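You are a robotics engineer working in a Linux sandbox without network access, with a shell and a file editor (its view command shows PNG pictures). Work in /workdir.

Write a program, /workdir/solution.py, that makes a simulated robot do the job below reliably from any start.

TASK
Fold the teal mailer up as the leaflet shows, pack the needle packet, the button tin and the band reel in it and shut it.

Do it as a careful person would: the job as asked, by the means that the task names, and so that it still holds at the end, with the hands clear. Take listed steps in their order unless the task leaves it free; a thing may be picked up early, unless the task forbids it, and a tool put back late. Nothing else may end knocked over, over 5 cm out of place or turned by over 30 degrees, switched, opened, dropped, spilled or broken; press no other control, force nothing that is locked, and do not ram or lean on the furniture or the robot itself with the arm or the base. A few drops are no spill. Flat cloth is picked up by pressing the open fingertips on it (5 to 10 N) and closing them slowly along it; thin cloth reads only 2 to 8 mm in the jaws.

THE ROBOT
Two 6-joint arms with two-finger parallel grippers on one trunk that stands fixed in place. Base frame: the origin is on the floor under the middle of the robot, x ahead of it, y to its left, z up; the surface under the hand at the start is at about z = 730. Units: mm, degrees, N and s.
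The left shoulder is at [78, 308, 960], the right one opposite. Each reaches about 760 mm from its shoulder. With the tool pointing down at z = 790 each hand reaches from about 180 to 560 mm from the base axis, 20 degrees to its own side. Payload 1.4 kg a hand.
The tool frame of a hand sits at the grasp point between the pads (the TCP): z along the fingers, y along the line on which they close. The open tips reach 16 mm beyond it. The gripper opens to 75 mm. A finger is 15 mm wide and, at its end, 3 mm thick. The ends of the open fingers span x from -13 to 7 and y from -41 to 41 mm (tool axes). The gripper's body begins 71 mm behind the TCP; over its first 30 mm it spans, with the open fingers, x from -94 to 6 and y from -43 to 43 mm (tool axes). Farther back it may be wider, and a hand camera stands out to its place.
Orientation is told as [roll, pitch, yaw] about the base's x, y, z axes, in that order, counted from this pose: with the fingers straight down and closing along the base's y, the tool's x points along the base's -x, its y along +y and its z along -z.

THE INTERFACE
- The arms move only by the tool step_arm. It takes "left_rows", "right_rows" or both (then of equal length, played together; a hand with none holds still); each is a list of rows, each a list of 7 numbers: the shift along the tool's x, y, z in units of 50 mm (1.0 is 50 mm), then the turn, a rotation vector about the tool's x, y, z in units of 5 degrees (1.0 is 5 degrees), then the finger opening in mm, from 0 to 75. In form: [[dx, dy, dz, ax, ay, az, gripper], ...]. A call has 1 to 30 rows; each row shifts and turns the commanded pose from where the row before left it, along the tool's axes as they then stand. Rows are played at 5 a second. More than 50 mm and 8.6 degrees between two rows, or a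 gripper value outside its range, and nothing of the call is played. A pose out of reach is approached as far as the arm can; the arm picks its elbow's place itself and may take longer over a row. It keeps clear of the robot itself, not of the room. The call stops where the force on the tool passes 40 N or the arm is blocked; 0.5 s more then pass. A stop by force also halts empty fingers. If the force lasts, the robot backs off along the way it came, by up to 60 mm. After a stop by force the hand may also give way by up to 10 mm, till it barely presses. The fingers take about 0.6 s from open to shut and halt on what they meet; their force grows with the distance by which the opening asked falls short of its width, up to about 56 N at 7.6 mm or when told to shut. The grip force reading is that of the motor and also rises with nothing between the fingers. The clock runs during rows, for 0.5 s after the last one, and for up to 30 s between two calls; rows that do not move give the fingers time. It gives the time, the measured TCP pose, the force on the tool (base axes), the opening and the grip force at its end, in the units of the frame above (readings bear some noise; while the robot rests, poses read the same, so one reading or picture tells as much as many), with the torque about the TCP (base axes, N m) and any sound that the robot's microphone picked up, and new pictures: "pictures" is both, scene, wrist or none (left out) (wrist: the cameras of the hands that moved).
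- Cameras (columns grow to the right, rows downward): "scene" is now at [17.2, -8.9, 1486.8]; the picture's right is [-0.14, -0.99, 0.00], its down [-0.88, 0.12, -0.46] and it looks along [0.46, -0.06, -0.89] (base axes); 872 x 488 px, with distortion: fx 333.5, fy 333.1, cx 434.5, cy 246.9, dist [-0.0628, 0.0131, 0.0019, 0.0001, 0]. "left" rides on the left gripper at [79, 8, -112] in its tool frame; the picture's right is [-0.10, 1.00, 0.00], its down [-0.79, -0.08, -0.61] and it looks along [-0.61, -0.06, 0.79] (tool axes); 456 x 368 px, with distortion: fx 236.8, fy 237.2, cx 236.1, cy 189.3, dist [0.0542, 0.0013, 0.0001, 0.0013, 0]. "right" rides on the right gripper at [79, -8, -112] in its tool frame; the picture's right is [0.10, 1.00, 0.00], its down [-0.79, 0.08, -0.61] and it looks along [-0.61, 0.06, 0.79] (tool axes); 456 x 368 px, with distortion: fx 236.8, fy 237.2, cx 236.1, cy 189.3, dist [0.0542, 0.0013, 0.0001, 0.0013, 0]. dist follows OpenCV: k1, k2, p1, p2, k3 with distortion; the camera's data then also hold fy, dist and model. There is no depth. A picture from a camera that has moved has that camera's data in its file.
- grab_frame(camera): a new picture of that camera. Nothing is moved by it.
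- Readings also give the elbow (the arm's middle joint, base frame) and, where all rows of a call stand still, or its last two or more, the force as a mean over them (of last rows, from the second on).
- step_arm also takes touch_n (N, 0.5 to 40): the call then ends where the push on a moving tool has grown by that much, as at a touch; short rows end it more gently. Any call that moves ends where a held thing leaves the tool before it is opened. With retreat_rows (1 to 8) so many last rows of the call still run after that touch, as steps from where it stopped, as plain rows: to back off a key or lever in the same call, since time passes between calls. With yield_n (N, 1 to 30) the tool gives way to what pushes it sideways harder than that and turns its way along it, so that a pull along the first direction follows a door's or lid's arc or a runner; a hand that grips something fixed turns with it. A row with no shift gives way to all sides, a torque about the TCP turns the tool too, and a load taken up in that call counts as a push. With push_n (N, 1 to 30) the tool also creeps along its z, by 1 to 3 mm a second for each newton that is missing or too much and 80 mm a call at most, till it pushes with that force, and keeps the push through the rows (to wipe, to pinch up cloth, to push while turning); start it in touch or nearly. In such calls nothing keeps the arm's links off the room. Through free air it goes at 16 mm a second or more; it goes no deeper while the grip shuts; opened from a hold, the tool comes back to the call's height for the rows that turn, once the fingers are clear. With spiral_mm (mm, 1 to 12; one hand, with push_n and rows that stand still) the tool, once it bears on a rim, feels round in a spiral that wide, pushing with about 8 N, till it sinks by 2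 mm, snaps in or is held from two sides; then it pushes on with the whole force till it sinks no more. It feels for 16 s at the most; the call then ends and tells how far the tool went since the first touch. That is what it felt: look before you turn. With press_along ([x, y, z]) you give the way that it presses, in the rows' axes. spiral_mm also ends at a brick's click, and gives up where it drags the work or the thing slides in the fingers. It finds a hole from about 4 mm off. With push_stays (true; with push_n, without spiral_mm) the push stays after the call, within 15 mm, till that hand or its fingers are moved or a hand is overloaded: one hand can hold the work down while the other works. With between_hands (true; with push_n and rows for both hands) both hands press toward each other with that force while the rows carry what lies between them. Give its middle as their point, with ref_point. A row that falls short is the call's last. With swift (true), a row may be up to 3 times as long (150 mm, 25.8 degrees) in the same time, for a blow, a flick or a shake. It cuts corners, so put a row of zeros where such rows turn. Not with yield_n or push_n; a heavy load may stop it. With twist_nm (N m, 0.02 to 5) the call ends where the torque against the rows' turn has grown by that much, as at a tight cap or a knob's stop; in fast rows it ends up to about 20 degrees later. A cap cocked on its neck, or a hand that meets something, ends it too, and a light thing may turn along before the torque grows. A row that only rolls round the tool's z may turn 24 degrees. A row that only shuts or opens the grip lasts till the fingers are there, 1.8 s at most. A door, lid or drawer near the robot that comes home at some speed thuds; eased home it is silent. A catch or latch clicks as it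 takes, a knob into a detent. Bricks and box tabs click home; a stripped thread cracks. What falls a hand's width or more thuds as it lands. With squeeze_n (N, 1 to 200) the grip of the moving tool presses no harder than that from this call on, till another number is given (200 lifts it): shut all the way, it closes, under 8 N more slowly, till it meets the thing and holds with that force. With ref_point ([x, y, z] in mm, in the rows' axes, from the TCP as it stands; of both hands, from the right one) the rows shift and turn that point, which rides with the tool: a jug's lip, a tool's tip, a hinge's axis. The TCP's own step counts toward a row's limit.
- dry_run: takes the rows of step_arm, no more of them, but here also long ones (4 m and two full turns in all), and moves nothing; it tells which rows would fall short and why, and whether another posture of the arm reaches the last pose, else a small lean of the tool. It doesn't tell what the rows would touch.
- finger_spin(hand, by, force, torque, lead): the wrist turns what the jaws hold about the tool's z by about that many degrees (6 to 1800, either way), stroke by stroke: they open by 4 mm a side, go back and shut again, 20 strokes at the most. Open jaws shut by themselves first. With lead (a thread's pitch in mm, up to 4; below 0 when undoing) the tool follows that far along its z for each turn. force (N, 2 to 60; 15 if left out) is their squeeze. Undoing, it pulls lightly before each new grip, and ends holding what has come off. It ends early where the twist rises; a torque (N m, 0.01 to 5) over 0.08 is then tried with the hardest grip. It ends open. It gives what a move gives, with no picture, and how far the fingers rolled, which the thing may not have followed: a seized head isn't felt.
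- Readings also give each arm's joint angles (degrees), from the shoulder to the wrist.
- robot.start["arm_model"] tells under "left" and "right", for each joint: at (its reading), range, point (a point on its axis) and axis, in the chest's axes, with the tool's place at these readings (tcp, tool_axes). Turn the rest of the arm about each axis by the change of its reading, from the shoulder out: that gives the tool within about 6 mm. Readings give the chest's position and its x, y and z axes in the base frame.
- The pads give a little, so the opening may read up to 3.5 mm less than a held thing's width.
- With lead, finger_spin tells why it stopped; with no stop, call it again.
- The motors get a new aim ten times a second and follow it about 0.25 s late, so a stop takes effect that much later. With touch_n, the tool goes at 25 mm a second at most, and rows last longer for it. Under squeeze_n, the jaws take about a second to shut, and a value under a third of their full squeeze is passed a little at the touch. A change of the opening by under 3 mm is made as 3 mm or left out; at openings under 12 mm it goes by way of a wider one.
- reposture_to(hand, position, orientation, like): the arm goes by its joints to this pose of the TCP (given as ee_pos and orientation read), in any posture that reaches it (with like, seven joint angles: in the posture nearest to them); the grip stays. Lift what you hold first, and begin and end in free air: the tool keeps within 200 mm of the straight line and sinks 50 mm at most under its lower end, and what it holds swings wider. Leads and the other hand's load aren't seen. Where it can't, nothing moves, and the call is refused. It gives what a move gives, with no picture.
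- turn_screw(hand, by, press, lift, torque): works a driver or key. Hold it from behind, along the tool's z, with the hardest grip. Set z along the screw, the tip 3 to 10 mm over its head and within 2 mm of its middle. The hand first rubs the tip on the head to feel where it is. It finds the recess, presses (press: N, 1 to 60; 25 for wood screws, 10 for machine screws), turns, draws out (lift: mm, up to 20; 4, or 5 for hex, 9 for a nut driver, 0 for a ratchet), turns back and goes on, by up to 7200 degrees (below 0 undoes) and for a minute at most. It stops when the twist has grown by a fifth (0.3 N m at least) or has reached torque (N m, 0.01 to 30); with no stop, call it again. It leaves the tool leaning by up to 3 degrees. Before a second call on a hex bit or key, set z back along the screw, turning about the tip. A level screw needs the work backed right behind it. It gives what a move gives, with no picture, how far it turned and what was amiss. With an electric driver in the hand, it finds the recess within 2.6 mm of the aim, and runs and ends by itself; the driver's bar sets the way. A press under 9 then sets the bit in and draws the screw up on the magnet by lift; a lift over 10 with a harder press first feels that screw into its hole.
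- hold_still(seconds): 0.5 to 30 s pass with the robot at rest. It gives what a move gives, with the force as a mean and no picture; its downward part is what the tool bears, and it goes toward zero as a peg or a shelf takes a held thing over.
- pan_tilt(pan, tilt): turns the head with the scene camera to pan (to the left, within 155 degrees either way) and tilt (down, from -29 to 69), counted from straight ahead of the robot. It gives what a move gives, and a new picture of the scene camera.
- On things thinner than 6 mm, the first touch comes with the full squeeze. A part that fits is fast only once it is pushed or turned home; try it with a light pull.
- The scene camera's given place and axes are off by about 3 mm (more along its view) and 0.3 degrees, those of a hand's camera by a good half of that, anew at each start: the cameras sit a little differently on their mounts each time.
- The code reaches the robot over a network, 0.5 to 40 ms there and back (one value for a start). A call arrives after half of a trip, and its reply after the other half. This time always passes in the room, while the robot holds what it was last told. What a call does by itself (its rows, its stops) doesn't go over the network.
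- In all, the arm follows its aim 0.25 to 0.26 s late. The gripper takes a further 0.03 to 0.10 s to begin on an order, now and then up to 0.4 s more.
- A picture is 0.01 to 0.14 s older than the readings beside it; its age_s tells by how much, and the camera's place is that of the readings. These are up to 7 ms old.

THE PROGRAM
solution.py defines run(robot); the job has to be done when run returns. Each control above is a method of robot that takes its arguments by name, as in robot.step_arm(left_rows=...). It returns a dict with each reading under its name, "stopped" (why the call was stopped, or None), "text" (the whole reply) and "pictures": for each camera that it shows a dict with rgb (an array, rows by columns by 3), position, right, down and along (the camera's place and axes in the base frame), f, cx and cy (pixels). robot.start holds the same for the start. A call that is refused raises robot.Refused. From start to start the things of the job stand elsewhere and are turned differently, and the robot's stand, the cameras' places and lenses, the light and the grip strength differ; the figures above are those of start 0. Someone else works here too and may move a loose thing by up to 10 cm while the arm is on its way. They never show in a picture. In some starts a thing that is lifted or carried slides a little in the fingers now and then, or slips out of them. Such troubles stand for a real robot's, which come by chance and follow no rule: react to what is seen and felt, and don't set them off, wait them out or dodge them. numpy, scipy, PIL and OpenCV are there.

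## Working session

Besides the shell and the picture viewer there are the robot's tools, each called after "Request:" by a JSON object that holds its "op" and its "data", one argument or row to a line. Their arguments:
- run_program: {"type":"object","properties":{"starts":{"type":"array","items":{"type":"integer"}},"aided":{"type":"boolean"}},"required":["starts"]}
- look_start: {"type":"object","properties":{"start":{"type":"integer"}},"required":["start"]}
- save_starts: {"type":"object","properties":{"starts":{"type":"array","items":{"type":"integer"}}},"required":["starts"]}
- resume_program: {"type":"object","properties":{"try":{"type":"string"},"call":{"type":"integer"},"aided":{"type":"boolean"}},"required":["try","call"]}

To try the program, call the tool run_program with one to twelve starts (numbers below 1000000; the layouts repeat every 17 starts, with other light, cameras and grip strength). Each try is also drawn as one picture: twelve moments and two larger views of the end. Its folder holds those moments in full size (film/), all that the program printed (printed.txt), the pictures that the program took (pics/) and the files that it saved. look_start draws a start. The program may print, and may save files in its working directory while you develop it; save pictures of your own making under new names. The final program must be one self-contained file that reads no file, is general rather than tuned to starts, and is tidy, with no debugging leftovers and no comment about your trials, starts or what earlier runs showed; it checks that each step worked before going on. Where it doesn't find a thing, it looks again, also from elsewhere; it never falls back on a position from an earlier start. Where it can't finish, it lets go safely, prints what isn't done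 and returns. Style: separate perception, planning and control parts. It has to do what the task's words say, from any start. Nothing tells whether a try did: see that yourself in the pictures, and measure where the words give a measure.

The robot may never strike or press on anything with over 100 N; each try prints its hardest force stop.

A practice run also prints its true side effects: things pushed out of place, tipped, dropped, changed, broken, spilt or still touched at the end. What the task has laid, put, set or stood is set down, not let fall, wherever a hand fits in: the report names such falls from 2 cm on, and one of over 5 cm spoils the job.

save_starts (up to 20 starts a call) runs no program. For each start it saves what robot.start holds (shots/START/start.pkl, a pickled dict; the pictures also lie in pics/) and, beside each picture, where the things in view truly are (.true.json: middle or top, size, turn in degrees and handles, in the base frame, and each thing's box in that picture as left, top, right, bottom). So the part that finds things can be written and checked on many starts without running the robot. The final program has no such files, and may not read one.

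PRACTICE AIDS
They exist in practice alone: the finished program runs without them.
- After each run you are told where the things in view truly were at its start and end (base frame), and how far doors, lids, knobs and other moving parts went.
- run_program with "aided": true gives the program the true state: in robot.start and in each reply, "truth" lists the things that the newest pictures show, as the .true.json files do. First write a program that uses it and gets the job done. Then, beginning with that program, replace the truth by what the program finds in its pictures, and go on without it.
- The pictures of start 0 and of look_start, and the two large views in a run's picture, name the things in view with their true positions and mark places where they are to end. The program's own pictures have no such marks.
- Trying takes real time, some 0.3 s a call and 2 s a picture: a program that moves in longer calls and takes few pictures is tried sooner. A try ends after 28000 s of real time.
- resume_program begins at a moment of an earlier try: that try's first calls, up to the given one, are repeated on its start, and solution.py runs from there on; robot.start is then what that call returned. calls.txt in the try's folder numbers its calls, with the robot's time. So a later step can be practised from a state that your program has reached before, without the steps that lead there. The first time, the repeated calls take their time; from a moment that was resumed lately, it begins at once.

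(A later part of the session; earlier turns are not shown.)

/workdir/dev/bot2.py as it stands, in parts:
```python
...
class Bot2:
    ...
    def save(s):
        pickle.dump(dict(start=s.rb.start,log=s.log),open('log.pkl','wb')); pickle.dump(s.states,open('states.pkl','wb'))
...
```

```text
truly, parts that move: teal mailer front wall turns from 90 (shut) to 0 (open) degrees: 0 at the start, -0.5 to 147.7 on the way, 89.2 at the end; teal mailer left front ear turns from 90 (shut) to 0 (open) degrees: -0 at the start, -24.1 to 146.2 on the way, 89.5 at the end; teal mailer right inner wall turns from 90 (shut) to 0 (open) degrees: 0 at the start, -0.1 to 110.5 on the way, 98.8 at the end; teal mailer right wall top turns from 90 (shut) to 0 (open) degrees: 0 at the start, -0.8 to 98.4 on the way, 80.5 at the end; teal mailer right front ear turns from 90 (shut) to 0 (open) degrees: -0 at the start, -24.1 to 148.5 on the way, 89.5 at the end; teal mailer right outer wall turns from 90 (shut) to 0 (open) degrees: -0 at the start, -2.9 to 90.4 on the way, 89.6 at the end; teal mailer right back ear turns from 90 (shut) to 0 (open) degrees: 0 at the start, -21.9 to 142 on the way, 89.5 at the end; teal mailer left outer wall turns from 90 (shut) to 0 (open) degrees: -0 at the start, -0.8 to 90.4 on the way, 89.6 at the end
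The mailer is folded, packed and shut.

start 314: the program ran to its end; ended at 1081 s after 591 calls; force stops 0; side effects: none; picture: runs/092_start314/film.png
truly, at the start (base frame, mm): teal mailer middle [282.0, -100.0, 731.0], turned -85.0 degrees; needle packet middle [429.0, -424.0, 738.0], turned 140.0 degrees; teal mailer inside top [286.0, -100.0, 733.0], turned -85.0 degrees; button tin middle [415.0, 138.0, 738.0], turned -82.0 degrees; band reel middle [437.0, -317.0, 738.0], turned -65.0 degrees; teal mailer left outer wall middle [272.0, 24.0, 731.0], turned to -0.0 degrees (shut 90.0, open 0.0); teal mailer left wall top middle [269.0, 59.0, 731.0], turned to 0.0 degrees (shut 90.0, open 0.0); teal mailer left inner wall middle [266.0, 93.0, 731.0], turned to 0.0 degrees (shut 90.0, open 0.0); teal mailer left back ear middle [357.0, 20.0, 731.0], turned to 0.0 degrees (shut 90.0, open 0.0); teal mailer left front ear middle [189.0, 6.0, 731.0], turned to -0.0 degrees (shut 90.0, open 0.0); teal mailer right inner wall middle [298.0, -294.0, 731.0], turned to 0.0 degrees (shut 90.0, open 0.0); teal mailer right wall top middle [296.0, -260.0, 731.0], turned to 0.0 degrees (shut 90.0, open 0.0); teal mailer right outer wall middle [293.0, -225.0, 731.0], turned to -0.0 degrees (shut 90.0, open 0.0); teal mailer right front ear middle [208.0, -221.0, 731.0], turned to -0.0 degrees (shut 90.0, open 0.0); teal mailer back wall middle [368.0, -93.0, 731.0], turned to -0.0 degrees (shut 90.0, open 0.0); teal mailer front wall middle [197.0, -108.0, 731.0], turned to 0.0 degrees (shut 90.0, open 0.0)
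truly, at the end (base frame, mm): wing nut middle [285.0, 466.0, 739.0], turned 16.0 degrees; wing nut middle [285.0, 524.0, 739.0], turned 4.0 degrees; frame riser middle [215.0, 466.0, 737.0], turned 90.0 degrees; heddle block middle [375.0, 565.0, 751.0], turned -84.0 degrees; frame riser middle [215.0, 524.0, 737.0], turned 90.0 degrees; wing nut middle [285.0, 582.0, 739.0], turned -8.0 degrees; wound shuttle middle [460.0, 555.0, 739.0], turned -93.0 degrees; frame riser middle [215.0, 582.0, 737.0], turned 90.0 degrees; heddle block middle [375.0, 630.0, 751.0], turned -96.0 degrees; teal mailer right wall top middle [381.0, -93.0, 795.0], turned to 81.3 degrees (shut 90.0, open 0.0); teal mailer left wall top middle [386.0, 87.0, 795.0], turned to 80.6 degrees (shut 90.0, open 0.0); teal mailer right outer wall middle [381.0, -97.0, 763.0], turned to 89.6 degrees (shut 90.0, open 0.0); teal mailer left outer wall middle [386.0, 90.0, 763.0], turned to 89.6 degrees (shut 90.0, open 0.0); teal mailer right inner wall middle [381.0, -89.0, 765.0], turned to 98.0 degrees (shut 90.0, open 0.0); teal mailer left inner wall middle [386.0, 83.0, 765.0], turned to 98.6 degrees (shut 90.0, open 0.0); teal mailer lid middle [384.0, -3.0, 792.0], turned to 91.5 degrees (shut 90.0, open 0.0)
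truly, parts that move: teal mailer left outer wall turns from 90 (shut) to 0 (open) degrees: -0 at the start, -3.6 to 90.4 on the way, 89.6 at the end; teal mailer left wall top turns from 90 (shut) to 0 (open) degrees: 0 at the start, -0.8 to 98 on the way, 80.6 at the end; teal mailer left inner wall turns from 90 (shut) to 0 (open) degrees: 0 at the start, 0 to 110.6 on the way, 98.6 at the end; teal mailer left back ear turns from 90 (shut) to 0 (open) degrees: 0 at the start, -27.6 to 141 on the way, 89.5 at the end; teal mailer left front ear turns from 90 (shut) to 0 (open) degrees: -0 at the start, -23.4 to 147.1 on the way, 89.5 at the end; teal mailer right inner wall turns from 90 (shut) to 0 (open) degrees: 0 at the start, 0 to 109.6 on the way, 98 at the end; teal mailer right wall top turns from 90 (shut) to 0 (open) degrees: 0 at the start, -0.7 to 98.2 on the way, 81.3 at the end; teal mailer right outer wall turns from 90 (shut) to 0 (open) degrees: -0 at the start, -0.3 to 90.4 on the way, 89.6 at the end
The mailer is folded, packed and shut.

start 315: the program ran to its end; ended at 1239 s after 647 calls; force stops 0; side effects: none; picture: runs/092_start315/film.png
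truly, at the start (base frame, mm): teal mailer middle [386.0, -69.0, 731.0], turned -24.0 degrees; needle packet middle [507.0, -400.0, 738.0], turned 28.0 degrees; teal mailer inside top [388.0, -65.0, 733.0], turned -24.0 degrees; button tin middle [268.0, 185.0, 738.0], turned -64.0 degrees; band reel middle [295.0, -276.0, 738.0], turned -68.0 degrees; teal mailer left outer wall middle [272.0, -18.0, 731.0], turned to -0.0 degrees (shut 90.0, open 0.0); teal mailer left wall top middle [240.0, -4.0, 731.0], turned to 0.0 degrees (shut 90.0, open 0.0); teal mailer left back ear middle [316.0, 54.0, 731.0], turned to 0.0 degrees (shut 90.0, open 0.0); teal mailer left inner wall middle [209.0, 10.0, 731.0], turned to 0.0 degrees (shut 90.0, open 0.0); teal mailer front wall middle [352.0, -147.0, 731.0], turned to 0.0 degrees (shut 90.0, open 0.0); teal mailer left front ear middle [248.0, -100.0, 731.0], turned to -0.0 degrees (shut 90.0, open 0.0); teal mailer left lid wing middle [358.0, 129.0, 731.0], turned to 0.0 degrees (shut 90.0, open 0.0); teal mailer back wall middle [421.0, 10.0, 731.0], turned to -0.0 degrees (shut 90.0, open 0.0); teal mailer right front ear middle [456.0, -192.0, 731.0], turned to -0.0 degrees (shut 90.0, open 0.0); teal mailer lid middle [455.0, 86.0, 731.0], turned to -0.0 degrees (shut 90.0, open 0.0); teal mailer right outer wall middle [500.0, -119.0, 731.0], turned to -0.0 degrees (shut 90.0, open 0.0)
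truly, at the end (base frame, mm): wing nut middle [285.0, 516.0, 739.0], turned 16.0 degrees; frame riser middle [215.0, 516.0, 737.0], turned 90.0 degrees; wing nut middle [285.0, 574.0, 739.0], turned 4.0 degrees; heddle block middle [375.0, 615.0, 751.0], turned -84.0 degrees; frame riser middle [215.0, 574.0, 737.0], turned 90.0 degrees; wing nut middle [285.0, 632.0, 739.0], turned -8.0 degrees; wound shuttle middle [460.0, 605.0, 739.0], turned -93.0 degrees; teal mailer left wall top middle [373.0, 95.0, 795.0], turned to 82.4 degrees (shut 90.0, open 0.0); heddle block middle [375.0, 680.0, 751.0], turned -96.0 degrees; teal mailer right wall top middle [372.0, -85.0, 795.0], turned to 82.8 degrees (shut 90.0, open 0.0); teal mailer left outer wall middle [373.0, 98.0, 763.0], turned to 89.6 degrees (shut 90.0, open 0.0); teal mailer right outer wall middle [372.0, -89.0, 763.0], turned to 89.6 degrees (shut 90.0, open 0.0); teal mailer left inner wall middle [373.0, 91.0, 764.0], turned to 96.8 degrees (shut 90.0, open 0.0); teal mailer right inner wall middle [372.0, -81.0, 764.0], turned to 96.5 degrees (shut 90.0, open 0.0); teal mailer lid middle [373.0, 5.0, 792.0], turned to 91.3 degrees (shut 90.0, open 0.0)
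truly, parts that move: teal mailer left outer wall turns from 90 (shut) to 0 (open) degrees: -0 at the start, -2.5 to 90.4 on the way, 89.6 at the end; teal mailer left wall top turns from 90 (shut) to 0 (open) degrees: 0 at the start, -0.7 to 98.1 on the way, 82.4 at the end; teal mailer left back ear turns from 90 (shut) to 0 (open) degrees: 0 at the start, -29.1 to 144.9 on the way, 89.5 at the end; teal mailer left inner wall turns from 90 (shut) to 0 (open) degrees: 0 at the start, 0 to 110.9 on the way, 96.8 at the end; teal mailer front wall turns from 90 (shut) to 0 (open) degrees: 0 at the start, 0 to 153.2 on the way, 89.2 at the end; teal mailer left front ear turns from 90 (shut) to 0 (open) degrees: -0 at the start, -42 to 145.9 on the way, 89.5 at the end; teal mailer left lid wing turns from 90 (shut) to 0 (open) degrees: 0 at the start, -0.1 to 147 on the way, 89.1 at the end; teal mailer back wall turns from 90 (shut) to 0 (open) degrees: -0 at the start, -0 to 149.1 on the way, 91.2 at the end
The mailer is folded, packed and shut.

start 316: the program ran to its end; ended at 1204 s after 650 calls; force stops 0; side effects: none; picture: runs/092_start316/film.png
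truly, at the start (base frame, mm): teal mailer middle [476.0, 118.0, 731.0], turned 164.0 degrees; needle packet middle [458.0, -315.0, 738.0], turned 7.0 degrees; teal mailer inside top [474.0, 114.0, 733.0], turned 164.0 degrees; button tin middle [353.0, 334.0, 738.0], turned -50.0 degrees; band reel middle [359.0, -248.0, 738.0], turned 102.0 degrees; teal mailer tuck flap middle [408.0, -123.0, 731.0], turned to -0.0 degrees (shut 90.0, open 0.0); teal mailer lid middle [430.0, -45.0, 731.0], turned to -0.0 degrees (shut 90.0, open 0.0); teal mailer right lid wing middle [328.0, -17.0, 731.0], turned to 0.0 degrees (shut 90.0, open 0.0); teal mailer right wall top middle [322.0, 161.0, 731.0], turned to -0.0 degrees (shut 90.0, open 0.0); teal mailer right inner wall middle [289.0, 170.0, 731.0], turned to -0.0 degrees (shut 90.0, open 0.0); teal mailer right outer wall middle [355.0, 152.0, 731.0], turned to -0.0 degrees (shut 90.0, open 0.0); teal mailer right back ear middle [343.0, 68.0, 731.0], turned to 0.0 degrees (shut 90.0, open 0.0); teal mailer left lid wing middle [531.0, -74.0, 731.0], turned to 0.0 degrees (shut 90.0, open 0.0); teal mailer right front ear middle [389.0, 229.0, 731.0], turned to -0.0 degrees (shut 90.0, open 0.0); teal mailer back wall middle [452.0, 35.0, 731.0], turned to -0.0 degrees (shut 90.0, open 0.0); teal mailer front wall middle [499.0, 200.0, 731.0], turned to 0.0 degrees (shut 90.0, open 0.0)
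truly, at the end (base frame, mm): frame riser middle [365.0, 566.0, 737.0], turned 90.0 degrees; wing nut middle [435.0, 566.0, 739.0], turned 16.0 degrees; frame riser middle [365.0, 624.0, 737.0], turned 90.0 degrees; wing nut middle [435.0, 624.0, 739.0], turned 4.0 degrees; teal mailer left wall top middle [382.0, 91.0, 795.0], turned to 81.7 degrees (shut 90.0, open 0.0); teal mailer right wall top middle [379.0, -89.0, 795.0], turned to 82.4 degrees (shut 90.0, open 0.0); frame riser middle [365.0, 682.0, 737.0], turned 90.0 degrees; teal mailer left outer wall middle [382.0, 94.0, 763.0], turned to 89.6 degrees (shut 90.0, open 0.0); teal mailer right outer wall middle [379.0, -93.0, 763.0], turned to 89.6 degrees (shut 90.0, open 0.0); teal mailer left inner wall middle [382.0, 87.0, 765.0], turned to 97.5 degrees (shut 90.0, open 0.0); teal mailer right inner wall middle [379.0, -86.0, 764.0], turned to 96.9 degrees (shut 90.0, open 0.0); wing nut middle [435.0, 682.0, 739.0], turned -8.0 degrees; heddle block middle [525.0, 665.0, 751.0], turned -84.0 degrees; heddle block middle [525.0, 730.0, 751.0], turned -96.0 degrees; teal mailer lid middle [381.0, 1.0, 792.0], turned to 91.4 degrees (shut 90.0, open 0.0); wound shuttle middle [610.0, 655.0, 739.0], turned -93.0 degrees
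truly, parts that move: teal mailer tuck flap turns from 90 (shut) to 0 (open) degrees: -0 at the start, -1.6 to 119.9 on the way, 88.2 at the end; teal mailer lid turns from 90 (shut) to 0 (open) degrees: -0 at the start, -2 to 91.4 on the way, 91.4 at the end; teal mailer right lid wing turns from 90 (shut) to 0 (open) degrees: 0 at the start, 0 to 149.2 on the way, 89.1 at the end; teal mailer right wall top turns from 90 (shut) to 0 (open) degrees: -0 at the start, -0.9 to 98.2 on the way, 82.4 at the end; teal mailer right inner wall turns from 90 (shut) to 0 (open) degrees: -0 at the start, -0 to 106 on the way, 96.9 at the end; teal mailer right outer wall turns from 90 (shut) to 0 (open) degrees: -0 at the start, -2.1 to 90.4 on the way, 89.6 at the end; teal mailer right back ear turns from 90 (shut) to 0 (open) degrees: 0 at the start, -16.9 to 144.3 on the way, 89.5 at the end; teal mailer left lid wing turns from 90 (shut) to 0 (open) degrees: 0 at the start, -0.5 to 148.8 on the way, 89.1 at the end
the packet is no longer where it was; trying again
The mailer is folded, packed and shut.

start 317: the program ran to its end; ended at 1087 s after 605 calls; force stops 0; side effects: none; picture: runs/092_start317/film.png
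truly, at the start (base frame, mm): teal mailer middle [388.0, -179.0, 731.0], turned -81.0 degrees; needle packet middle [610.0, -362.0, 738.0], turned -73.0 degrees; teal mailer inside top [392.0, -178.0, 733.0], turned -81.0 degrees; button tin middle [549.0, 304.0, 738.0], turned 123.0 degrees; band reel middle [348.0, -476.0, 738.0], turned 163.0 degrees; teal mailer right front ear middle [322.0, -304.0, 731.0], turned to -0.0 degrees (shut 90.0, open 0.0); teal mailer left front ear middle [287.0, -79.0, 731.0], turned to -0.0 degrees (shut 90.0, open 0.0); teal mailer left inner wall middle [357.0, 13.0, 731.0], turned to 0.0 degrees (shut 90.0, open 0.0); teal mailer right wall top middle [413.0, -337.0, 731.0], turned to 0.0 degrees (shut 90.0, open 0.0); teal mailer left wall top middle [363.0, -21.0, 731.0], turned to 0.0 degrees (shut 90.0, open 0.0); teal mailer right outer wall middle [407.0, -302.0, 731.0], turned to -0.0 degrees (shut 90.0, open 0.0); teal mailer right inner wall middle [418.0, -370.0, 731.0], turned to 0.0 degrees (shut 90.0, open 0.0); teal mailer left outer wall middle [368.0, -55.0, 731.0], turned to -0.0 degrees (shut 90.0, open 0.0); teal mailer front wall middle [303.0, -192.0, 731.0], turned to 0.0 degrees (shut 90.0, open 0.0); teal mailer right back ear middle [488.0, -278.0, 731.0], turned to 0.0 degrees (shut 90.0, open 0.0); teal mailer left back ear middle [453.0, -53.0, 731.0], turned to 0.0 degrees (shut 90.0, open 0.0)
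truly, at the end (base frame, mm): teal mailer middle [327.0, 46.0, 731.0], turned -143.0 degrees; needle packet middle [327.0, 41.0, 741.0], turned -52.0 degrees; teal mailer inside top [329.0, 43.0, 733.0], turned -143.0 degrees; button tin middle [371.0, 56.0, 741.0], turned -21.0 degrees; band reel middle [301.0, 0.0, 741.0], turned -128.0 degrees; frame riser middle [365.0, 466.0, 737.0], turned 90.0 degrees; wing nut middle [435.0, 466.0, 739.0], turned 16.0 degrees; frame riser middle [365.0, 524.0, 737.0], turned 90.0 degrees; wing nut middle [435.0, 524.0, 739.0], turned 4.0 degrees; frame riser middle [365.0, 582.0, 737.0], turned 90.0 degrees; wing nut middle [435.0, 582.0, 739.0], turned -8.0 degrees; teal mailer left wall top middle [399.0, 101.0, 795.0], turned to 80.9 degrees (shut 90.0, open 0.0); teal mailer left lid wing middle [411.0, 75.0, 846.0], turned to 85.7 degrees (shut 90.0, open 0.0); heddle block middle [525.0, 630.0, 751.0], turned -96.0 degrees; teal mailer left outer wall middle [402.0, 103.0, 763.0], turned to 89.6 degrees (shut 90.0, open 0.0); teal mailer right lid wing middle [274.0, -58.0, 847.0], turned to 1.5 degrees (shut 90.0, open 0.0)
truly, parts that move: teal mailer right front ear turns from 90 (shut) to 0 (open) degrees: -0 at the start, -28.8 to 144.6 on the way, 89.5 at the end; teal mailer left front ear turns from 90 (shut) to 0 (open) degrees: -0 at the start, -28.8 to 147.7 on the way, 89.5 at the end; teal mailer left inner wall turns from 90 (shut) to 0 (open) degrees: 0 at the start, 0 to 110.9 on the way, 98.3 at the end; teal mailer right wall top turns from 90 (shut) to 0 (open) degrees: 0 at the start, -0.7 to 98 on the way, 81 at the end; teal mailer left wall top turns from 90 (shut) to 0 (open) degrees: 0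 at the start, -0.8 to 98.6 on the way, 80.9 at the end; teal mailer right outer wall turns from 90 (shut) to 0 (open) degrees: -0 at the start, -0.2 to 90.4 on the way, 89.6 at the end; teal mailer right inner wall turns from 90 (shut) to 0 (open) degrees: 0 at the start, 0 to 101.4 on the way, 98.2 at the end; teal mailer left outer wall turns from 90 (shut) to 0 (open) degrees: -0 at the start, -2.3 to 90.4 on the way, 89.6 at the end
the mailer has been moved; trying again
the left hand cannot reach [519. 231. 877.]; trying again
the left hand cannot reach [519. 231. 877.]; trying again
the left hand cannot reach [519. 231. 877.]; trying again
the left hand cannot reach [519. 231. 877.]; trying again
the left hand cannot reach [519. 231. 877.]; giving up
Stopped: no try is left. Not done: fold the right wing; shut the lid

start 318: the program ran to its end; ended at 1207 s after 662 calls; force stops 1, the hardest at 40 N; side effects: none; picture: runs/092_start318/film.png
truly, at the start (base frame, mm): teal mailer middle [348.0, -52.0, 731.0], turned -116.0 degrees; needle packet middle [230.0, -369.0, 738.0], turned 148.0 degrees; teal mailer inside top [352.0, -54.0, 733.0], turned -116.0 degrees; button tin middle [272.0, 168.0, 738.0], turned 50.0 degrees; band reel middle [386.0, -450.0, 738.0], turned 95.0 degrees; teal mailer front wall middle [272.0, -15.0, 731.0], turned to 0.0 degrees (shut 90.0, open 0.0); teal mailer left front ear middle [323.0, 87.0, 731.0], turned to -0.0 degrees (shut 90.0, open 0.0); teal mailer left outer wall middle [404.0, 60.0, 731.0], turned to -0.0 degrees (shut 90.0, open 0.0); teal mailer right front ear middle [223.0, -117.0, 731.0], turned to -0.0 degrees (shut 90.0, open 0.0); teal mailer left wall top middle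 [419.0, 91.0, 731.0], turned to 0.0 degrees (shut 90.0, open 0.0); teal mailer back wall middle [425.0, -90.0, 731.0], turned to -0.0 degrees (shut 90.0, open 0.0); teal mailer right outer wall middle [293.0, -164.0, 731.0], turned to -0.0 degrees (shut 90.0, open 0.0); teal mailer left inner wall middle [434.0, 122.0, 731.0], turned to 0.0 degrees (shut 90.0, open 0.0); teal mailer right inner wall middle [262.0, -226.0, 731.0], turned to 0.0 degrees (shut 90.0, open 0.0); teal mailer left back ear middle [474.0, 12.0, 731.0], turned to 0.0 degrees (shut 90.0, open 0.0); teal mailer right back ear middle [373.0, -192.0, 731.0], turned to 0.0 degrees (shut 90.0, open 0.0)
truly, at the end (base frame, mm): teal mailer middle [375.0, -1.0, 731.0], turned -93.0 degrees; wing nut middle [335.0, 466.0, 739.0], turned 16.0 degrees; frame riser middle [265.0, 466.0, 737.0], turned 90.0 degrees; wing nut middle [335.0, 524.0, 739.0], turned 4.0 degrees; frame riser middle [265.0, 524.0, 737.0], turned 90.0 degrees; heddle block middle [425.0, 565.0, 751.0], turned -84.0 degrees; wing nut middle [335.0, 582.0, 739.0], turned -8.0 degrees; frame riser middle [265.0, 582.0, 737.0], turned 90.0 degrees; wound shuttle middle [510.0, 555.0, 739.0], turned -93.0 degrees; heddle block middle [425.0, 630.0, 751.0], turned -96.0 degrees; teal mailer right wall top middle [371.0, -91.0, 795.0], turned to 81.1 degrees (shut 90.0, open 0.0); teal mailer left wall top middle [379.0, 90.0, 795.0], turned to 81.4 degrees (shut 90.0, open 0.0); teal mailer right outer wall middle [371.0, -94.0, 763.0], turned to 89.6 degrees (shut 90.0, open 0.0); teal mailer left outer wall middle [380.0, 93.0, 763.0], turned to 89.6 degrees (shut 90.0, open 0.0); teal mailer right inner wall middle [371.0,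 -87.0, 765.0], turned to 98.2 degrees (shut 90.0, open 0.0); teal mailer left inner wall middle [379.0, 86.0, 765.0], turned to 97.9 degrees (shut 90.0, open 0.0)
truly, parts that move: teal mailer front wall turns from 90 (shut) to 0 (open) degrees: 0 at the start, 0 to 148.5 on the way, 89.2 at the end; teal mailer left front ear turns from 90 (shut) to 0 (open) degrees: -0 at the start, -26.7 to 148.1 on the way, 89.5 at the end; teal mailer left outer wall turns from 90 (shut) to 0 (open) degrees: -0 at the start, -0.2 to 90.4 on the way, 89.6 at the end; teal mailer right front ear turns from 90 (shut) to 0 (open) degrees: -0 at the start, -26.7 to 149.1 on the way, 89.5 at the end; teal mailer left wall top turns from 90 (shut) to 0 (open) degrees: 0 at the start, -0.7 to 98.2 on the way, 81.4 at the end; teal mailer back wall turns from 90 (shut) to 0 (open) degrees: -0 at the start, -0.1 to 150.6 on the way, 91.2 at the end; teal mailer right outer wall turns from 90 (shut) to 0 (open) degrees: -0 at the start, -1.7 to 90.4 on the way, 89.6 at the end; teal mailer left inner wall turns from 90 (shut) to 0 (open) degrees: 0 at the start, 0 to 110 on the way, 97.9 at the end
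the disc is no longer where it was; trying again
stopped in row 2 (left hand): the force on the tool passed its limit at 40 N (the readings are from after the stop); the commanded pose is now the measured one; trying again
The mailer is folded, packed and shut.

start 319: the program ran to its end; ended at 1242 s after 634 calls; force stops 0; side effects: none; picture: runs/092_start319/film.png
truly, at the start (base frame, mm): teal mailer middle [453.0, -81.0, 731.0], turned -69.0 degrees; needle packet middle [558.0, -371.0, 738.0], turned -16.0 degrees; teal mailer inside top [457.0, -80.0, 733.0], turned -69.0 degrees; button tin middle [549.0, 211.0, 738.0], turned 20.0 degrees; band reel middle [352.0, -365.0, 738.0], turned -32.0 degrees; teal mailer left front ear middle [334.0, -5.0, 731.0], turned to -0.0 degrees (shut 90.0, open 0.0); teal mailer left inner wall middle [383.0, 100.0, 731.0], turned to 0.0 degrees (shut 90.0, open 0.0); teal mailer left wall top middle [396.0, 68.0, 731.0], turned to 0.0 degrees (shut 90.0, open 0.0); teal mailer left outer wall middle [408.0, 35.0, 731.0], turned to -0.0 degrees (shut 90.0, open 0.0); teal mailer right front ear middle [416.0, -218.0, 731.0], turned to -0.0 degrees (shut 90.0, open 0.0); teal mailer front wall middle [374.0, -112.0, 731.0], turned to 0.0 degrees (shut 90.0, open 0.0); teal mailer left back ear middle [491.0, 55.0, 731.0], turned to 0.0 degrees (shut 90.0, open 0.0); teal mailer right outer wall middle [498.0, -198.0, 731.0], turned to -0.0 degrees (shut 90.0, open 0.0); teal mailer right wall top middle [511.0, -230.0, 731.0], turned to 0.0 degrees (shut 90.0, open 0.0); teal mailer right inner wall middle [523.0, -262.0, 731.0], turned to 0.0 degrees (shut 90.0, open 0.0); teal mailer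 back wall middle [533.0, -50.0, 731.0], turned to -0.0 degrees (shut 90.0, open 0.0)
truly, at the end (base frame, mm): frame riser middle [365.0, 466.0, 737.0], turned 90.0 degrees; wing nut middle [435.0, 466.0, 739.0], turned 16.0 degrees; frame riser middle [365.0, 524.0, 737.0], turned 90.0 degrees; wing nut middle [435.0, 524.0, 739.0], turned 4.0 degrees; frame riser middle [365.0, 582.0, 737.0], turned 90.0 degrees; wing nut middle [435.0, 582.0, 739.0], turned -8.0 degrees; heddle block middle [525.0, 565.0, 751.0], turned -84.0 degrees; teal mailer right wall top middle [385.0, -101.0, 795.0], turned to 82.9 degrees (shut 90.0, open 0.0); teal mailer right outer wall middle [385.0, -105.0, 763.0], turned to 89.6 degrees (shut 90.0, open 0.0); teal mailer left wall top middle [380.0, 79.0, 795.0], turned to 80.8 degrees (shut 90.0, open 0.0); teal mailer right inner wall middle [385.0, -97.0, 764.0], turned to 96.3 degrees (shut 90.0, open 0.0); teal mailer right lid wing middle [386.0, -93.0, 769.0], turned to 89.1 degrees (shut 90.0, open 0.0); heddle block middle [525.0, 630.0, 751.0], turned -96.0 degrees; teal mailer left outer wall middle [380.0, 82.0, 763.0], turned to 89.6 degrees (shut 90.0, open 0.0); teal mailer left inner wall middle [380.0, 75.0, 765.0], turned to 98.5 degrees (shut 90.0, open 0.0); wound shuttle middle [610.0, 555.0, 739.0], turned -93.0 degrees
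truly, parts that move: teal mailer left front ear turns from 90 (shut) to 0 (open) degrees: -0 at the start, -34.1 to 146.7 on the way, 89.5 at the end; teal mailer left inner wall turns from 90 (shut) to 0 (open) degrees: 0 at the start, 0 to 110.8 on the way, 98.5 at the end; teal mailer left wall top turns from 90 (shut) to 0 (open) degrees: 0 at the start, -0.8 to 98.4 on the way, 80.8 at the end; teal mailer left outer wall turns from 90 (shut) to 0 (open) degrees: -0 at the start, -2.4 to 90.4 on the way, 89.6 at the end; teal mailer right front ear turns from 90 (shut) to 0 (open) degrees: -0 at the start, -34.1 to 148.2 on the way, 89.5 at the end; teal mailer front wall turns from 90 (shut) to 0 (open) degrees: 0 at the start, 0 to 150.8 on the way, 89.4 at the end; teal mailer left back ear turns from 90 (shut) to 0 (open) degrees: 0 at the start, -32.3 to 144.4 on the way, 89.5 at the end; teal mailer right outer wall turns from 90 (shut) to 0 (open) degrees: -0 at the start, -0.1 to 90.4 on the way, 89.6 at the end
The mailer is folded, packed and shut.

start 320: the program ran to its end; ended at 1166 s after 607 calls; force stops 0; side effects: none; picture: runs/092_start320/film.png
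truly, at the start (base frame, mm): teal mailer middle [373.0, -12.0, 731.0], turned -94.0 degrees; needle packet middle [395.0, -305.0, 738.0], turned -67.0 degrees; teal mailer inside top [377.0, -13.0, 733.0], turned -94.0 degrees; button tin middle [302.0, 300.0, 738.0], turned -44.0 degrees; band reel middle [483.0, -226.0, 738.0], turned -127.0 degrees; teal mailer left front ear middle [298.0, 108.0, 731.0], turned to -0.0 degrees (shut 90.0, open 0.0); teal mailer right inner wall middle [357.0, -206.0, 731.0], turned to 0.0 degrees (shut 90.0, open 0.0); teal mailer left outer wall middle [382.0, 112.0, 731.0], turned to -0.0 degrees (shut 90.0, open 0.0); teal mailer front wall middle [288.0, -6.0, 731.0], turned to 0.0 degrees (shut 90.0, open 0.0); teal mailer right wall top middle [360.0, -172.0, 731.0], turned to 0.0 degrees (shut 90.0, open 0.0); teal mailer left wall top middle [385.0, 147.0, 731.0], turned to 0.0 degrees (shut 90.0, open 0.0); teal mailer right outer wall middle [363.0, -137.0, 731.0], turned to -0.0 degrees (shut 90.0, open 0.0); teal mailer left inner wall middle [388.0, 181.0, 731.0], turned to 0.0 degrees (shut 90.0, open 0.0); teal mailer left back ear middle [465.0, 95.0, 731.0], turned to 0.0 degrees (shut 90.0, open 0.0); teal mailer right back ear middle [448.0, -132.0, 731.0], turned to 0.0 degrees (shut 90.0, open 0.0); teal mailer back wall middle [458.0, -19.0, 731.0], turned to -0.0 degrees (shut 90.0, open 0.0)
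truly, at the end (base frame, mm): frame riser middle [315.0, 616.0, 737.0], turned 90.0 degrees; wing nut middle [385.0, 616.0, 739.0], turned 16.0 degrees; teal mailer right wall top middle [377.0, -93.0, 795.0], turned to 81.3 degrees (shut 90.0, open 0.0); teal mailer left wall top middle [383.0, 88.0, 795.0], turned to 81.4 degrees (shut 90.0, open 0.0); frame riser middle [315.0, 674.0, 737.0], turned 90.0 degrees; wing nut middle [385.0, 674.0, 739.0], turned 4.0 degrees; teal mailer right outer wall middle [377.0, -96.0, 763.0], turned to 89.6 degrees (shut 90.0, open 0.0); teal mailer left outer wall middle [384.0, 91.0, 763.0], turned to 89.6 degrees (shut 90.0, open 0.0); teal mailer right inner wall middle [377.0, -89.0, 765.0], turned to 98.0 degrees (shut 90.0, open 0.0); teal mailer left inner wall middle [383.0, 84.0, 765.0], turned to 97.8 degrees (shut 90.0, open 0.0); heddle block middle [475.0, 715.0, 751.0], turned -84.0 degrees; wing nut middle [385.0, 732.0, 739.0], turned -8.0 degrees; teal mailer lid middle [381.0, -3.0, 792.0], turned to 91.5 degrees (shut 90.0, open 0.0)
truly, parts that move: teal mailer left front ear turns from 90 (shut) to 0 (open) degrees: -0 at the start, -25.8 to 145.7 on the way, 89.5 at the end; teal mailer right inner wall turns from 90 (shut) to 0 (open) degrees: 0 at the start, 0 to 110.8 on the way, 98 at the end; teal mailer left outer wall turns from 90 (shut) to 0 (open) degrees: -0 at the start, -0.1 to 90.4 on the way, 89.6 at the end; teal mailer front wall turns from 90 (shut) to 0 (open) degrees: 0 at the start, 0 to 148.3 on the way, 89.3 at the end; teal mailer right wall top turns from 90 (shut) to 0 (open) degrees: 0 at the start, -0.8 to 98.6 on the way, 81.3 at the end; teal mailer left wall top turns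 from 90 (shut) to 0 (open) degrees: 0 at the start, -0.8 to 98 on the way, 81.4 at the end; teal mailer right outer wall turns from 90 (shut) to 0 (open) degrees: -0 at the start, -3.1 to 90.4 on the way, 89.6 at the end; teal mailer left inner wall turns from 90 (shut) to 0 (open) degrees: 0 at the start, 0 to 110.6 on the way, 97.8 at the end
The mailer is folded, packed and shut.

start 321: the program ran to its end; ended at 1151 s after 625 calls; force stops 0; side effects: none; picture: runs/092_start321/film.png
truly, at the start (base frame, mm): teal mailer middle [441.0, 94.0, 731.0], turned -28.0 degrees; needle packet middle [361.0, -102.0, 738.0], turned -83.0 degrees; teal mailer inside top [442.0, 97.0, 733.0], turned -28.0 degrees; button tin middle [385.0, 377.0, 738.0], turned -23.0 degrees; band reel middle [380.0, -220.0, 738.0], turned -35.0 degrees; teal mailer front wall middle [400.0, 19.0, 731.0], turned to 0.0 degrees (shut 90.0, open 0.0); teal mailer left wall top middle [300.0, 170.0, 731.0], turned to 0.0 degrees (shut 90.0, open 0.0); teal mailer left outer wall middle [330.0, 153.0, 731.0], turned to -0.0 degrees (shut 90.0, open 0.0); teal mailer left inner wall middle [270.0, 186.0, 731.0], turned to 0.0 degrees (shut 90.0, open 0.0); teal mailer left front ear middle [301.0, 74.0, 731.0], turned to -0.0 degrees (shut 90.0, open 0.0); teal mailer right front ear middle [501.0, -34.0, 731.0], turned to -0.0 degrees (shut 90.0, open 0.0); teal mailer left back ear middle [380.0, 222.0, 731.0], turned to 0.0 degrees (shut 90.0, open 0.0); teal mailer back wall middle [481.0, 169.0, 731.0], turned to -0.0 degrees (shut 90.0, open 0.0); teal mailer left lid wing middle [428.0, 293.0, 731.0], turned to 0.0 degrees (shut 90.0, open 0.0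); teal mailer right outer wall middle [551.0, 35.0, 731.0], turned to -0.0 degrees (shut 90.0, open 0.0); teal mailer right wall top middle [581.0, 18.0, 731.0], turned to 0.0 degrees (shut 90.0, open 0.0)
truly, at the end (base frame, mm): frame riser middle [315.0, 616.0, 737.0], turned 90.0 degrees; wing nut middle [385.0, 616.0, 739.0], turned 16.0 degrees; teal mailer right wall top middle [380.0, -95.0, 795.0], turned to 81.6 degrees (shut 90.0, open 0.0); frame riser middle [315.0, 674.0, 737.0], turned 90.0 degrees; teal mailer left wall top middle [384.0, 85.0, 795.0], turned to 81.1 degrees (shut 90.0, open 0.0); wing nut middle [385.0, 674.0, 739.0], turned 4.0 degrees; teal mailer right outer wall middle [380.0, -99.0, 763.0], turned to 89.6 degrees (shut 90.0, open 0.0); teal mailer right inner wall middle [380.0, -91.0, 765.0], turned to 97.7 degrees (shut 90.0, open 0.0); teal mailer left outer wall middle [384.0, 88.0, 763.0], turned to 89.6 degrees (shut 90.0, open 0.0); teal mailer left inner wall middle [384.0, 81.0, 765.0], turned to 98.2 degrees (shut 90.0, open 0.0); heddle block middle [475.0, 715.0, 751.0], turned -84.0 degrees; wing nut middle [385.0, 732.0, 739.0], turned -8.0 degrees; teal mailer lid middle [382.0, -5.0, 792.0], turned to 91.4 degrees (shut 90.0, open 0.0); teal mailer front wall middle [328.0, -4.0, 763.0], turned to 89.2 degrees (shut 90.0, open 0.0)
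truly, parts that move: teal mailer front wall turns from 90 (shut) to 0 (open) degrees: 0 at the start, -0.4 to 149.5 on the way, 89.2 at the end; teal mailer left wall top turns from 90 (shut) to 0 (open) degrees: 0 at the start, -0.9 to 98.4 on the way, 81.1 at the end; teal mailer left outer wall turns from 90 (shut) to 0 (open) degrees: -0 at the start, -1.7 to 90.4 on the way, 89.6 at the end; teal mailer left inner wall turns from 90 (shut) to 0 (open) degrees: 0 at the start, 0 to 110.7 on the way, 98.2 at the end; teal mailer left front ear turns from 90 (shut) to 0 (open) degrees: -0 at the start, -28.7 to 147.1 on the way, 89.5 at the end; teal mailer right front ear turns from 90 (shut) to 0 (open) degrees: -0 at the start, -28.7 to 146.7 on the way, 89.5 at the end; teal mailer left back ear turns from 90 (shut) to 0 (open) degrees: 0 at the start, -19.9 to 139.9 on the way, 89.5 at the end; teal mailer back wall turns from 90 (shut) to 0 (open) degrees: -0 at the start, -0.1 to 145.3 on the way, 91.2 at the end
the disc is no longer where it was; trying again
The mailer is folded, packed and shut.

start 322: the program ran to its end; ended at 1269 s after 679 calls; force stops 0; side effects: none; picture: runs/092_start322/film.png
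truly, at the start (base frame, mm): teal mailer middle [475.0, 53.0, 731.0], turned 1.0 degrees; needle packet middle [546.0, -286.0, 738.0], turned 44.0 degrees; teal mailer inside top [475.0, 57.0, 733.0], turned 1.0 degrees; button tin middle [342.0, 334.0, 738.0], turned 12.0 degrees; band reel middle [366.0, -197.0, 738.0], turned -151.0 degrees; teal mailer left front ear middle [362.0, -32.0, 731.0], turned to -0.0 degrees (shut 90.0, open 0.0); teal mailer front wall middle [476.0, -32.0, 731.0], turned to 0.0 degrees (shut 90.0, open 0.0); teal mailer left outer wall middle [350.0, 52.0, 731.0], turned to -0.0 degrees (shut 90.0, open 0.0); teal mailer left back ear middle [360.0, 136.0, 731.0], turned to 0.0 degrees (shut 90.0, open 0.0); teal mailer left wall top middle [315.0, 52.0, 731.0], turned to 0.0 degrees (shut 90.0, open 0.0); teal mailer left inner wall middle [281.0, 51.0, 731.0], turned to 0.0 degrees (shut 90.0, open 0.0); teal mailer left lid wing middle [368.0, 222.0, 731.0], turned to 0.0 degrees (shut 90.0, open 0.0); teal mailer right front ear middle [590.0, -30.0, 731.0], turned to -0.0 degrees (shut 90.0, open 0.0); teal mailer back wall middle [474.0, 139.0, 731.0], turned to -0.0 degrees (shut 90.0, open 0.0); teal mailer lid middle [473.0, 223.0, 731.0], turned to -0.0 degrees (shut 90.0, open 0.0); teal mailer tuck flap middle [472.0, 303.0, 731.0], turned to -0.0 degrees (shut 90.0, open 0.0)
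truly, at the end (base frame, mm): frame riser middle [315.0, 566.0, 737.0], turned 90.0 degrees; wing nut middle [385.0, 566.0, 739.0], turned 16.0 degrees; frame riser middle [315.0, 624.0, 737.0], turned 90.0 degrees; wing nut middle [385.0, 624.0, 739.0], turned 4.0 degrees; teal mailer right wall top middle [368.0, -89.0, 795.0], turned to 81.4 degrees (shut 90.0, open 0.0); teal mailer left wall top middle [375.0, 91.0, 795.0], turned to 80.3 degrees (shut 90.0, open 0.0); frame riser middle [315.0, 682.0, 737.0], turned 90.0 degrees; wing nut middle [385.0, 682.0, 739.0], turned -8.0 degrees; heddle block middle [475.0, 665.0, 751.0], turned -84.0 degrees; teal mailer right outer wall middle [368.0, -92.0, 763.0], turned to 89.6 degrees (shut 90.0, open 0.0); teal mailer left outer wall middle [375.0, 94.0, 763.0], turned to 89.6 degrees (shut 90.0, open 0.0); teal mailer right inner wall middle [369.0, -85.0, 765.0], turned to 97.9 degrees (shut 90.0, open 0.0); teal mailer left inner wall middle [374.0, 87.0, 765.0], turned to 98.9 degrees (shut 90.0, open 0.0); wound shuttle middle [560.0, 655.0, 739.0], turned -93.0 degrees; heddle block middle [475.0, 730.0, 751.0], turned -96.0 degrees; teal mailer lid middle [372.0, 1.0, 792.0], turned to 91.5 degrees (shut 90.0, open 0.0)
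truly, parts that move: teal mailer left front ear turns from 90 (shut) to 0 (open) degrees: -0 at the start, -24.7 to 149 on the way, 89.5 at the end; teal mailer front wall turns from 90 (shut) to 0 (open) degrees: 0 at the start, -0.1 to 147.9 on the way, 89.4 at the end; teal mailer left outer wall turns from 90 (shut) to 0 (open) degrees: -0 at the start, -4.1 to 90.4 on the way, 89.6 at the end; teal mailer left back ear turns from 90 (shut) to 0 (open) degrees: 0 at the start, -15.1 to 146.6 on the way, 89.5 at the end; teal mailer left wall top turns from 90 (shut) to 0 (open) degrees: 0 at the start, -0.8 to 98 on the way, 80.3 at the end; teal mailer left inner wall turns from 90 (shut) to 0 (open) degrees: 0 at the start, 0 to 110.8 on the way, 98.9 at the end; teal mailer left lid wing turns from 90 (shut) to 0 (open) degrees: 0 at the start, 0 to 153.4 on the way, 91.4 at the end; teal mailer right front ear turns from 90 (shut) to 0 (open) degrees: -0 at the start, -24.7 to 147.4 on the way, 89.5 at the end
the disc is no longer where it was; trying again
The mailer is folded, packed and shut.
```

View /workdir/runs/092_start317/film.png

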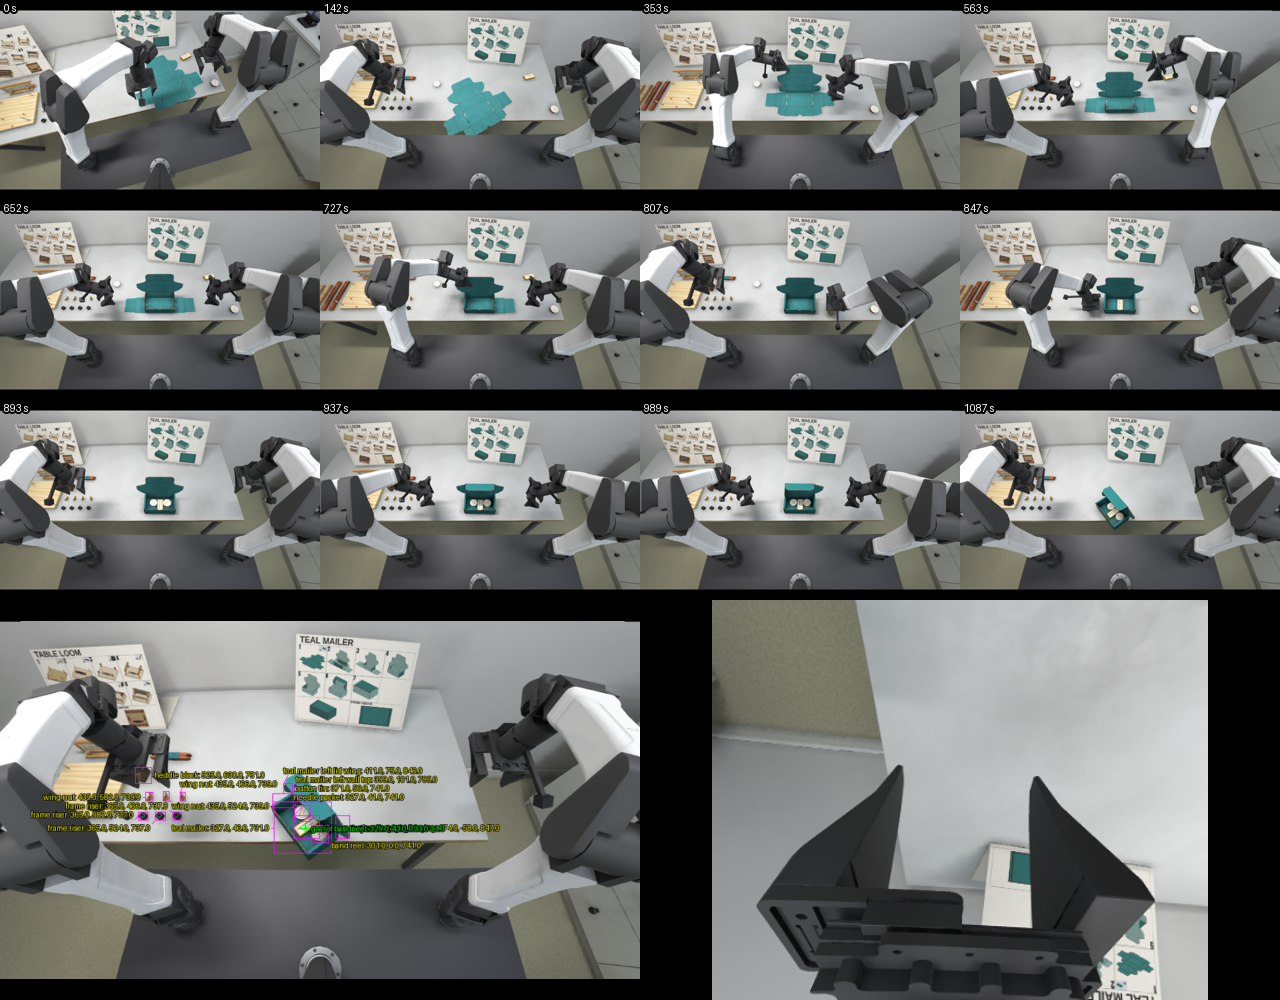

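```bash
cd /workdir; tail -75 runs/092_start317/calls.txt | tr '\n' ';'; ls runs/092_start317/pics | grep png | tail -32 | tr '\n' ' '; cat dev/sheet.py
```

```text
531 986.5 s grab_frame;532 986.6 s grab_frame;533 986.6 s grab_frame;534 988.9 s step_arm;535 988.9 s grab_frame;536 989.0 s grab_frame;537 989.0 s grab_frame;538 996.7 s step_arm;539 996.7 s grab_frame;540 998.1 s step_arm;541 999.2 s step_arm;542 1000.5 s step_arm;543 1005.3 s step_arm;544 1006.4 s step_arm;545 1007.9 s step_arm;546 1008.8 s step_arm;547 1009.9 s step_arm;548 1010.8 s step_arm;549 1011.7 s step_arm;550 1012.7 s step_arm;551 1013.8 s step_arm;552 1014.9 s step_arm;553 1023.4 s hold_still;554 1025.7 s step_arm;555 1027.0 s step_arm;556 1029.3 s step_arm;557 1035.9 s step_arm;558 1036.6 s step_arm;559 1036.6 s grab_frame;560 1036.6 s grab_frame;561 1036.7 s grab_frame;562 1043.4 s step_arm;563 1043.4 s grab_frame;564 1045.4 s step_arm;565 1046.8 s step_arm;566 1048.3 s step_arm;567 1049.8 s step_arm;568 1053.7 s step_arm;569 1054.5 s reposture_to;570 1055.2 s reposture_to;571 1056.9 s step_arm;572 1058.0 s step_arm;573 1058.7 s step_arm;574 1059.4 s step_arm;575 1060.2 s step_arm;576 1060.9 s reposture_to;577 1061.6 s reposture_to;578 1063.3 s step_arm;579 1064.4 s step_arm;580 1065.1 s step_arm;581 1065.8 s step_arm;582 1066.6 s step_arm;583 1067.3 s reposture_to;584 1068.0 s reposture_to;585 1069.7 s step_arm;586 1070.8 s step_arm;587 1071.5 s step_arm;588 1072.2 s step_arm;589 1073.0 s step_arm;590 1073.7 s reposture_to;591 1074.4 s reposture_to;592 1076.1 s step_arm;593 1077.2 s step_arm;594 1077.9 s step_arm;595 1078.7 s step_arm;596 1079.4 s step_arm;597 1080.1 s reposture_to;598 1080.8 s reposture_to;599 1082.5 s step_arm;600 1083.6 s step_arm;601 1084.3 s step_arm;602 1085.0 s step_arm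;603 1085.8 s step_arm;604 1086.5 s reposture_to;605 1087.2 s reposture_to;478_left.png 484_scene.png 491_scene.png 492_scene.png 495_right.png 501_scene.png 508_scene.png 509_scene.png 511_scene.png 512_left.png 513_right.png 515_scene.png 519_scene.png 521_scene.png 535_scene.png 536_left.png 537_right.png 539_scene.png 540_left.png 541_right.png 543_scene.png 563_scene.png 564_left.png 565_right.png 567_scene.png 568_left.png 569_right.png 571_scene.png 591_scene.png 592_left.png 593_right.png 595_scene.png import sys,pickle,glob,numpy as np,cv2
from PIL import Image
run=sorted(glob.glob(f'/workdir/runs/{sys.argv[1]}*'))[-1]; L=pickle.load(open(run+'/log.pkl','rb'))
sel=[int(a) for a in sys.argv[3:]]; cams=sys.argv[2]; ims=[]
for e in L['log']:
    if sel and e['n'] not in sel: continue
    for c,p in e['r'].get('pictures',{}).items():
        if c[0] not in cams: continue
        im=p['rgb']
        if c=='scene': im=cv2.resize(im[110:390,265:612],(456,368),interpolation=cv2.INTER_CUBIC)
        else: im=im[::-1,::-1]
        im=(255*(im/255)**.7).astype(np.uint8).copy(); cv2.putText(im,f"{e['n']}{c[0]}",(4,20),0,.7,(255,255,0),2); ims.append(im)
ims=ims[-12:]
w=min(4,len(ims))
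while len(ims)%w: ims.append(ims[0]*0)
Image.fromarray(np.vstack([np.hstack(ims[i:i+w]) for i in range(0,len(ims),w)])).save('/tmp/a.png')
```

```bash
cd /workdir; cat > dev/pics.py <<'E'
"""pics.py RUN n n ...: a sheet of an unlogged run's pictures"""
import sys,glob,numpy as np,cv2
from PIL import Image
ims=[]
for n in sys.argv[2:]:
    for f in glob.glob(f'/workdir/runs/{sys.argv[1]}/pics/{int(n):03d}_*.png'):
        im=np.asarray(Image.open(f).convert('RGB'))
        im=cv2.resize(im[130:370,290:588],(456,368),interpolation=cv2.INTER_CUBIC) if 'scene' in f else im[::-1,::-1]
        im=(255*(im/255)**.7).astype(np.uint8).copy(); cv2.putText(im,f.split('/')[-1][:5],(4,20),0,.7,(255,255,0),2); ims.append(im)
w=min(4,len(ims))
while len(ims)%w: ims.append(ims[0]*0)
Image.fromarray(np.vstack([np.hstack(ims[i:i+w]) for i in range(0,len(ims),w)])).save('/tmp/a.png')
E
ls runs/092_start317/pics | grep png | tail -22| tr '\n' ' '; python3 dev/pics.py 092_start317 563 564 565 571 591 592 593 595
```

```text
513_right.png 515_scene.png 519_scene.png 521_scene.png 535_scene.png 536_left.png 537_right.png 539_scene.png 540_left.png 541_right.png 543_scene.png 563_scene.png 564_left.png 565_right.png 567_scene.png 568_left.png 569_right.png 571_scene.png 591_scene.png 592_left.png 593_right.png 595_scene.png 
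```

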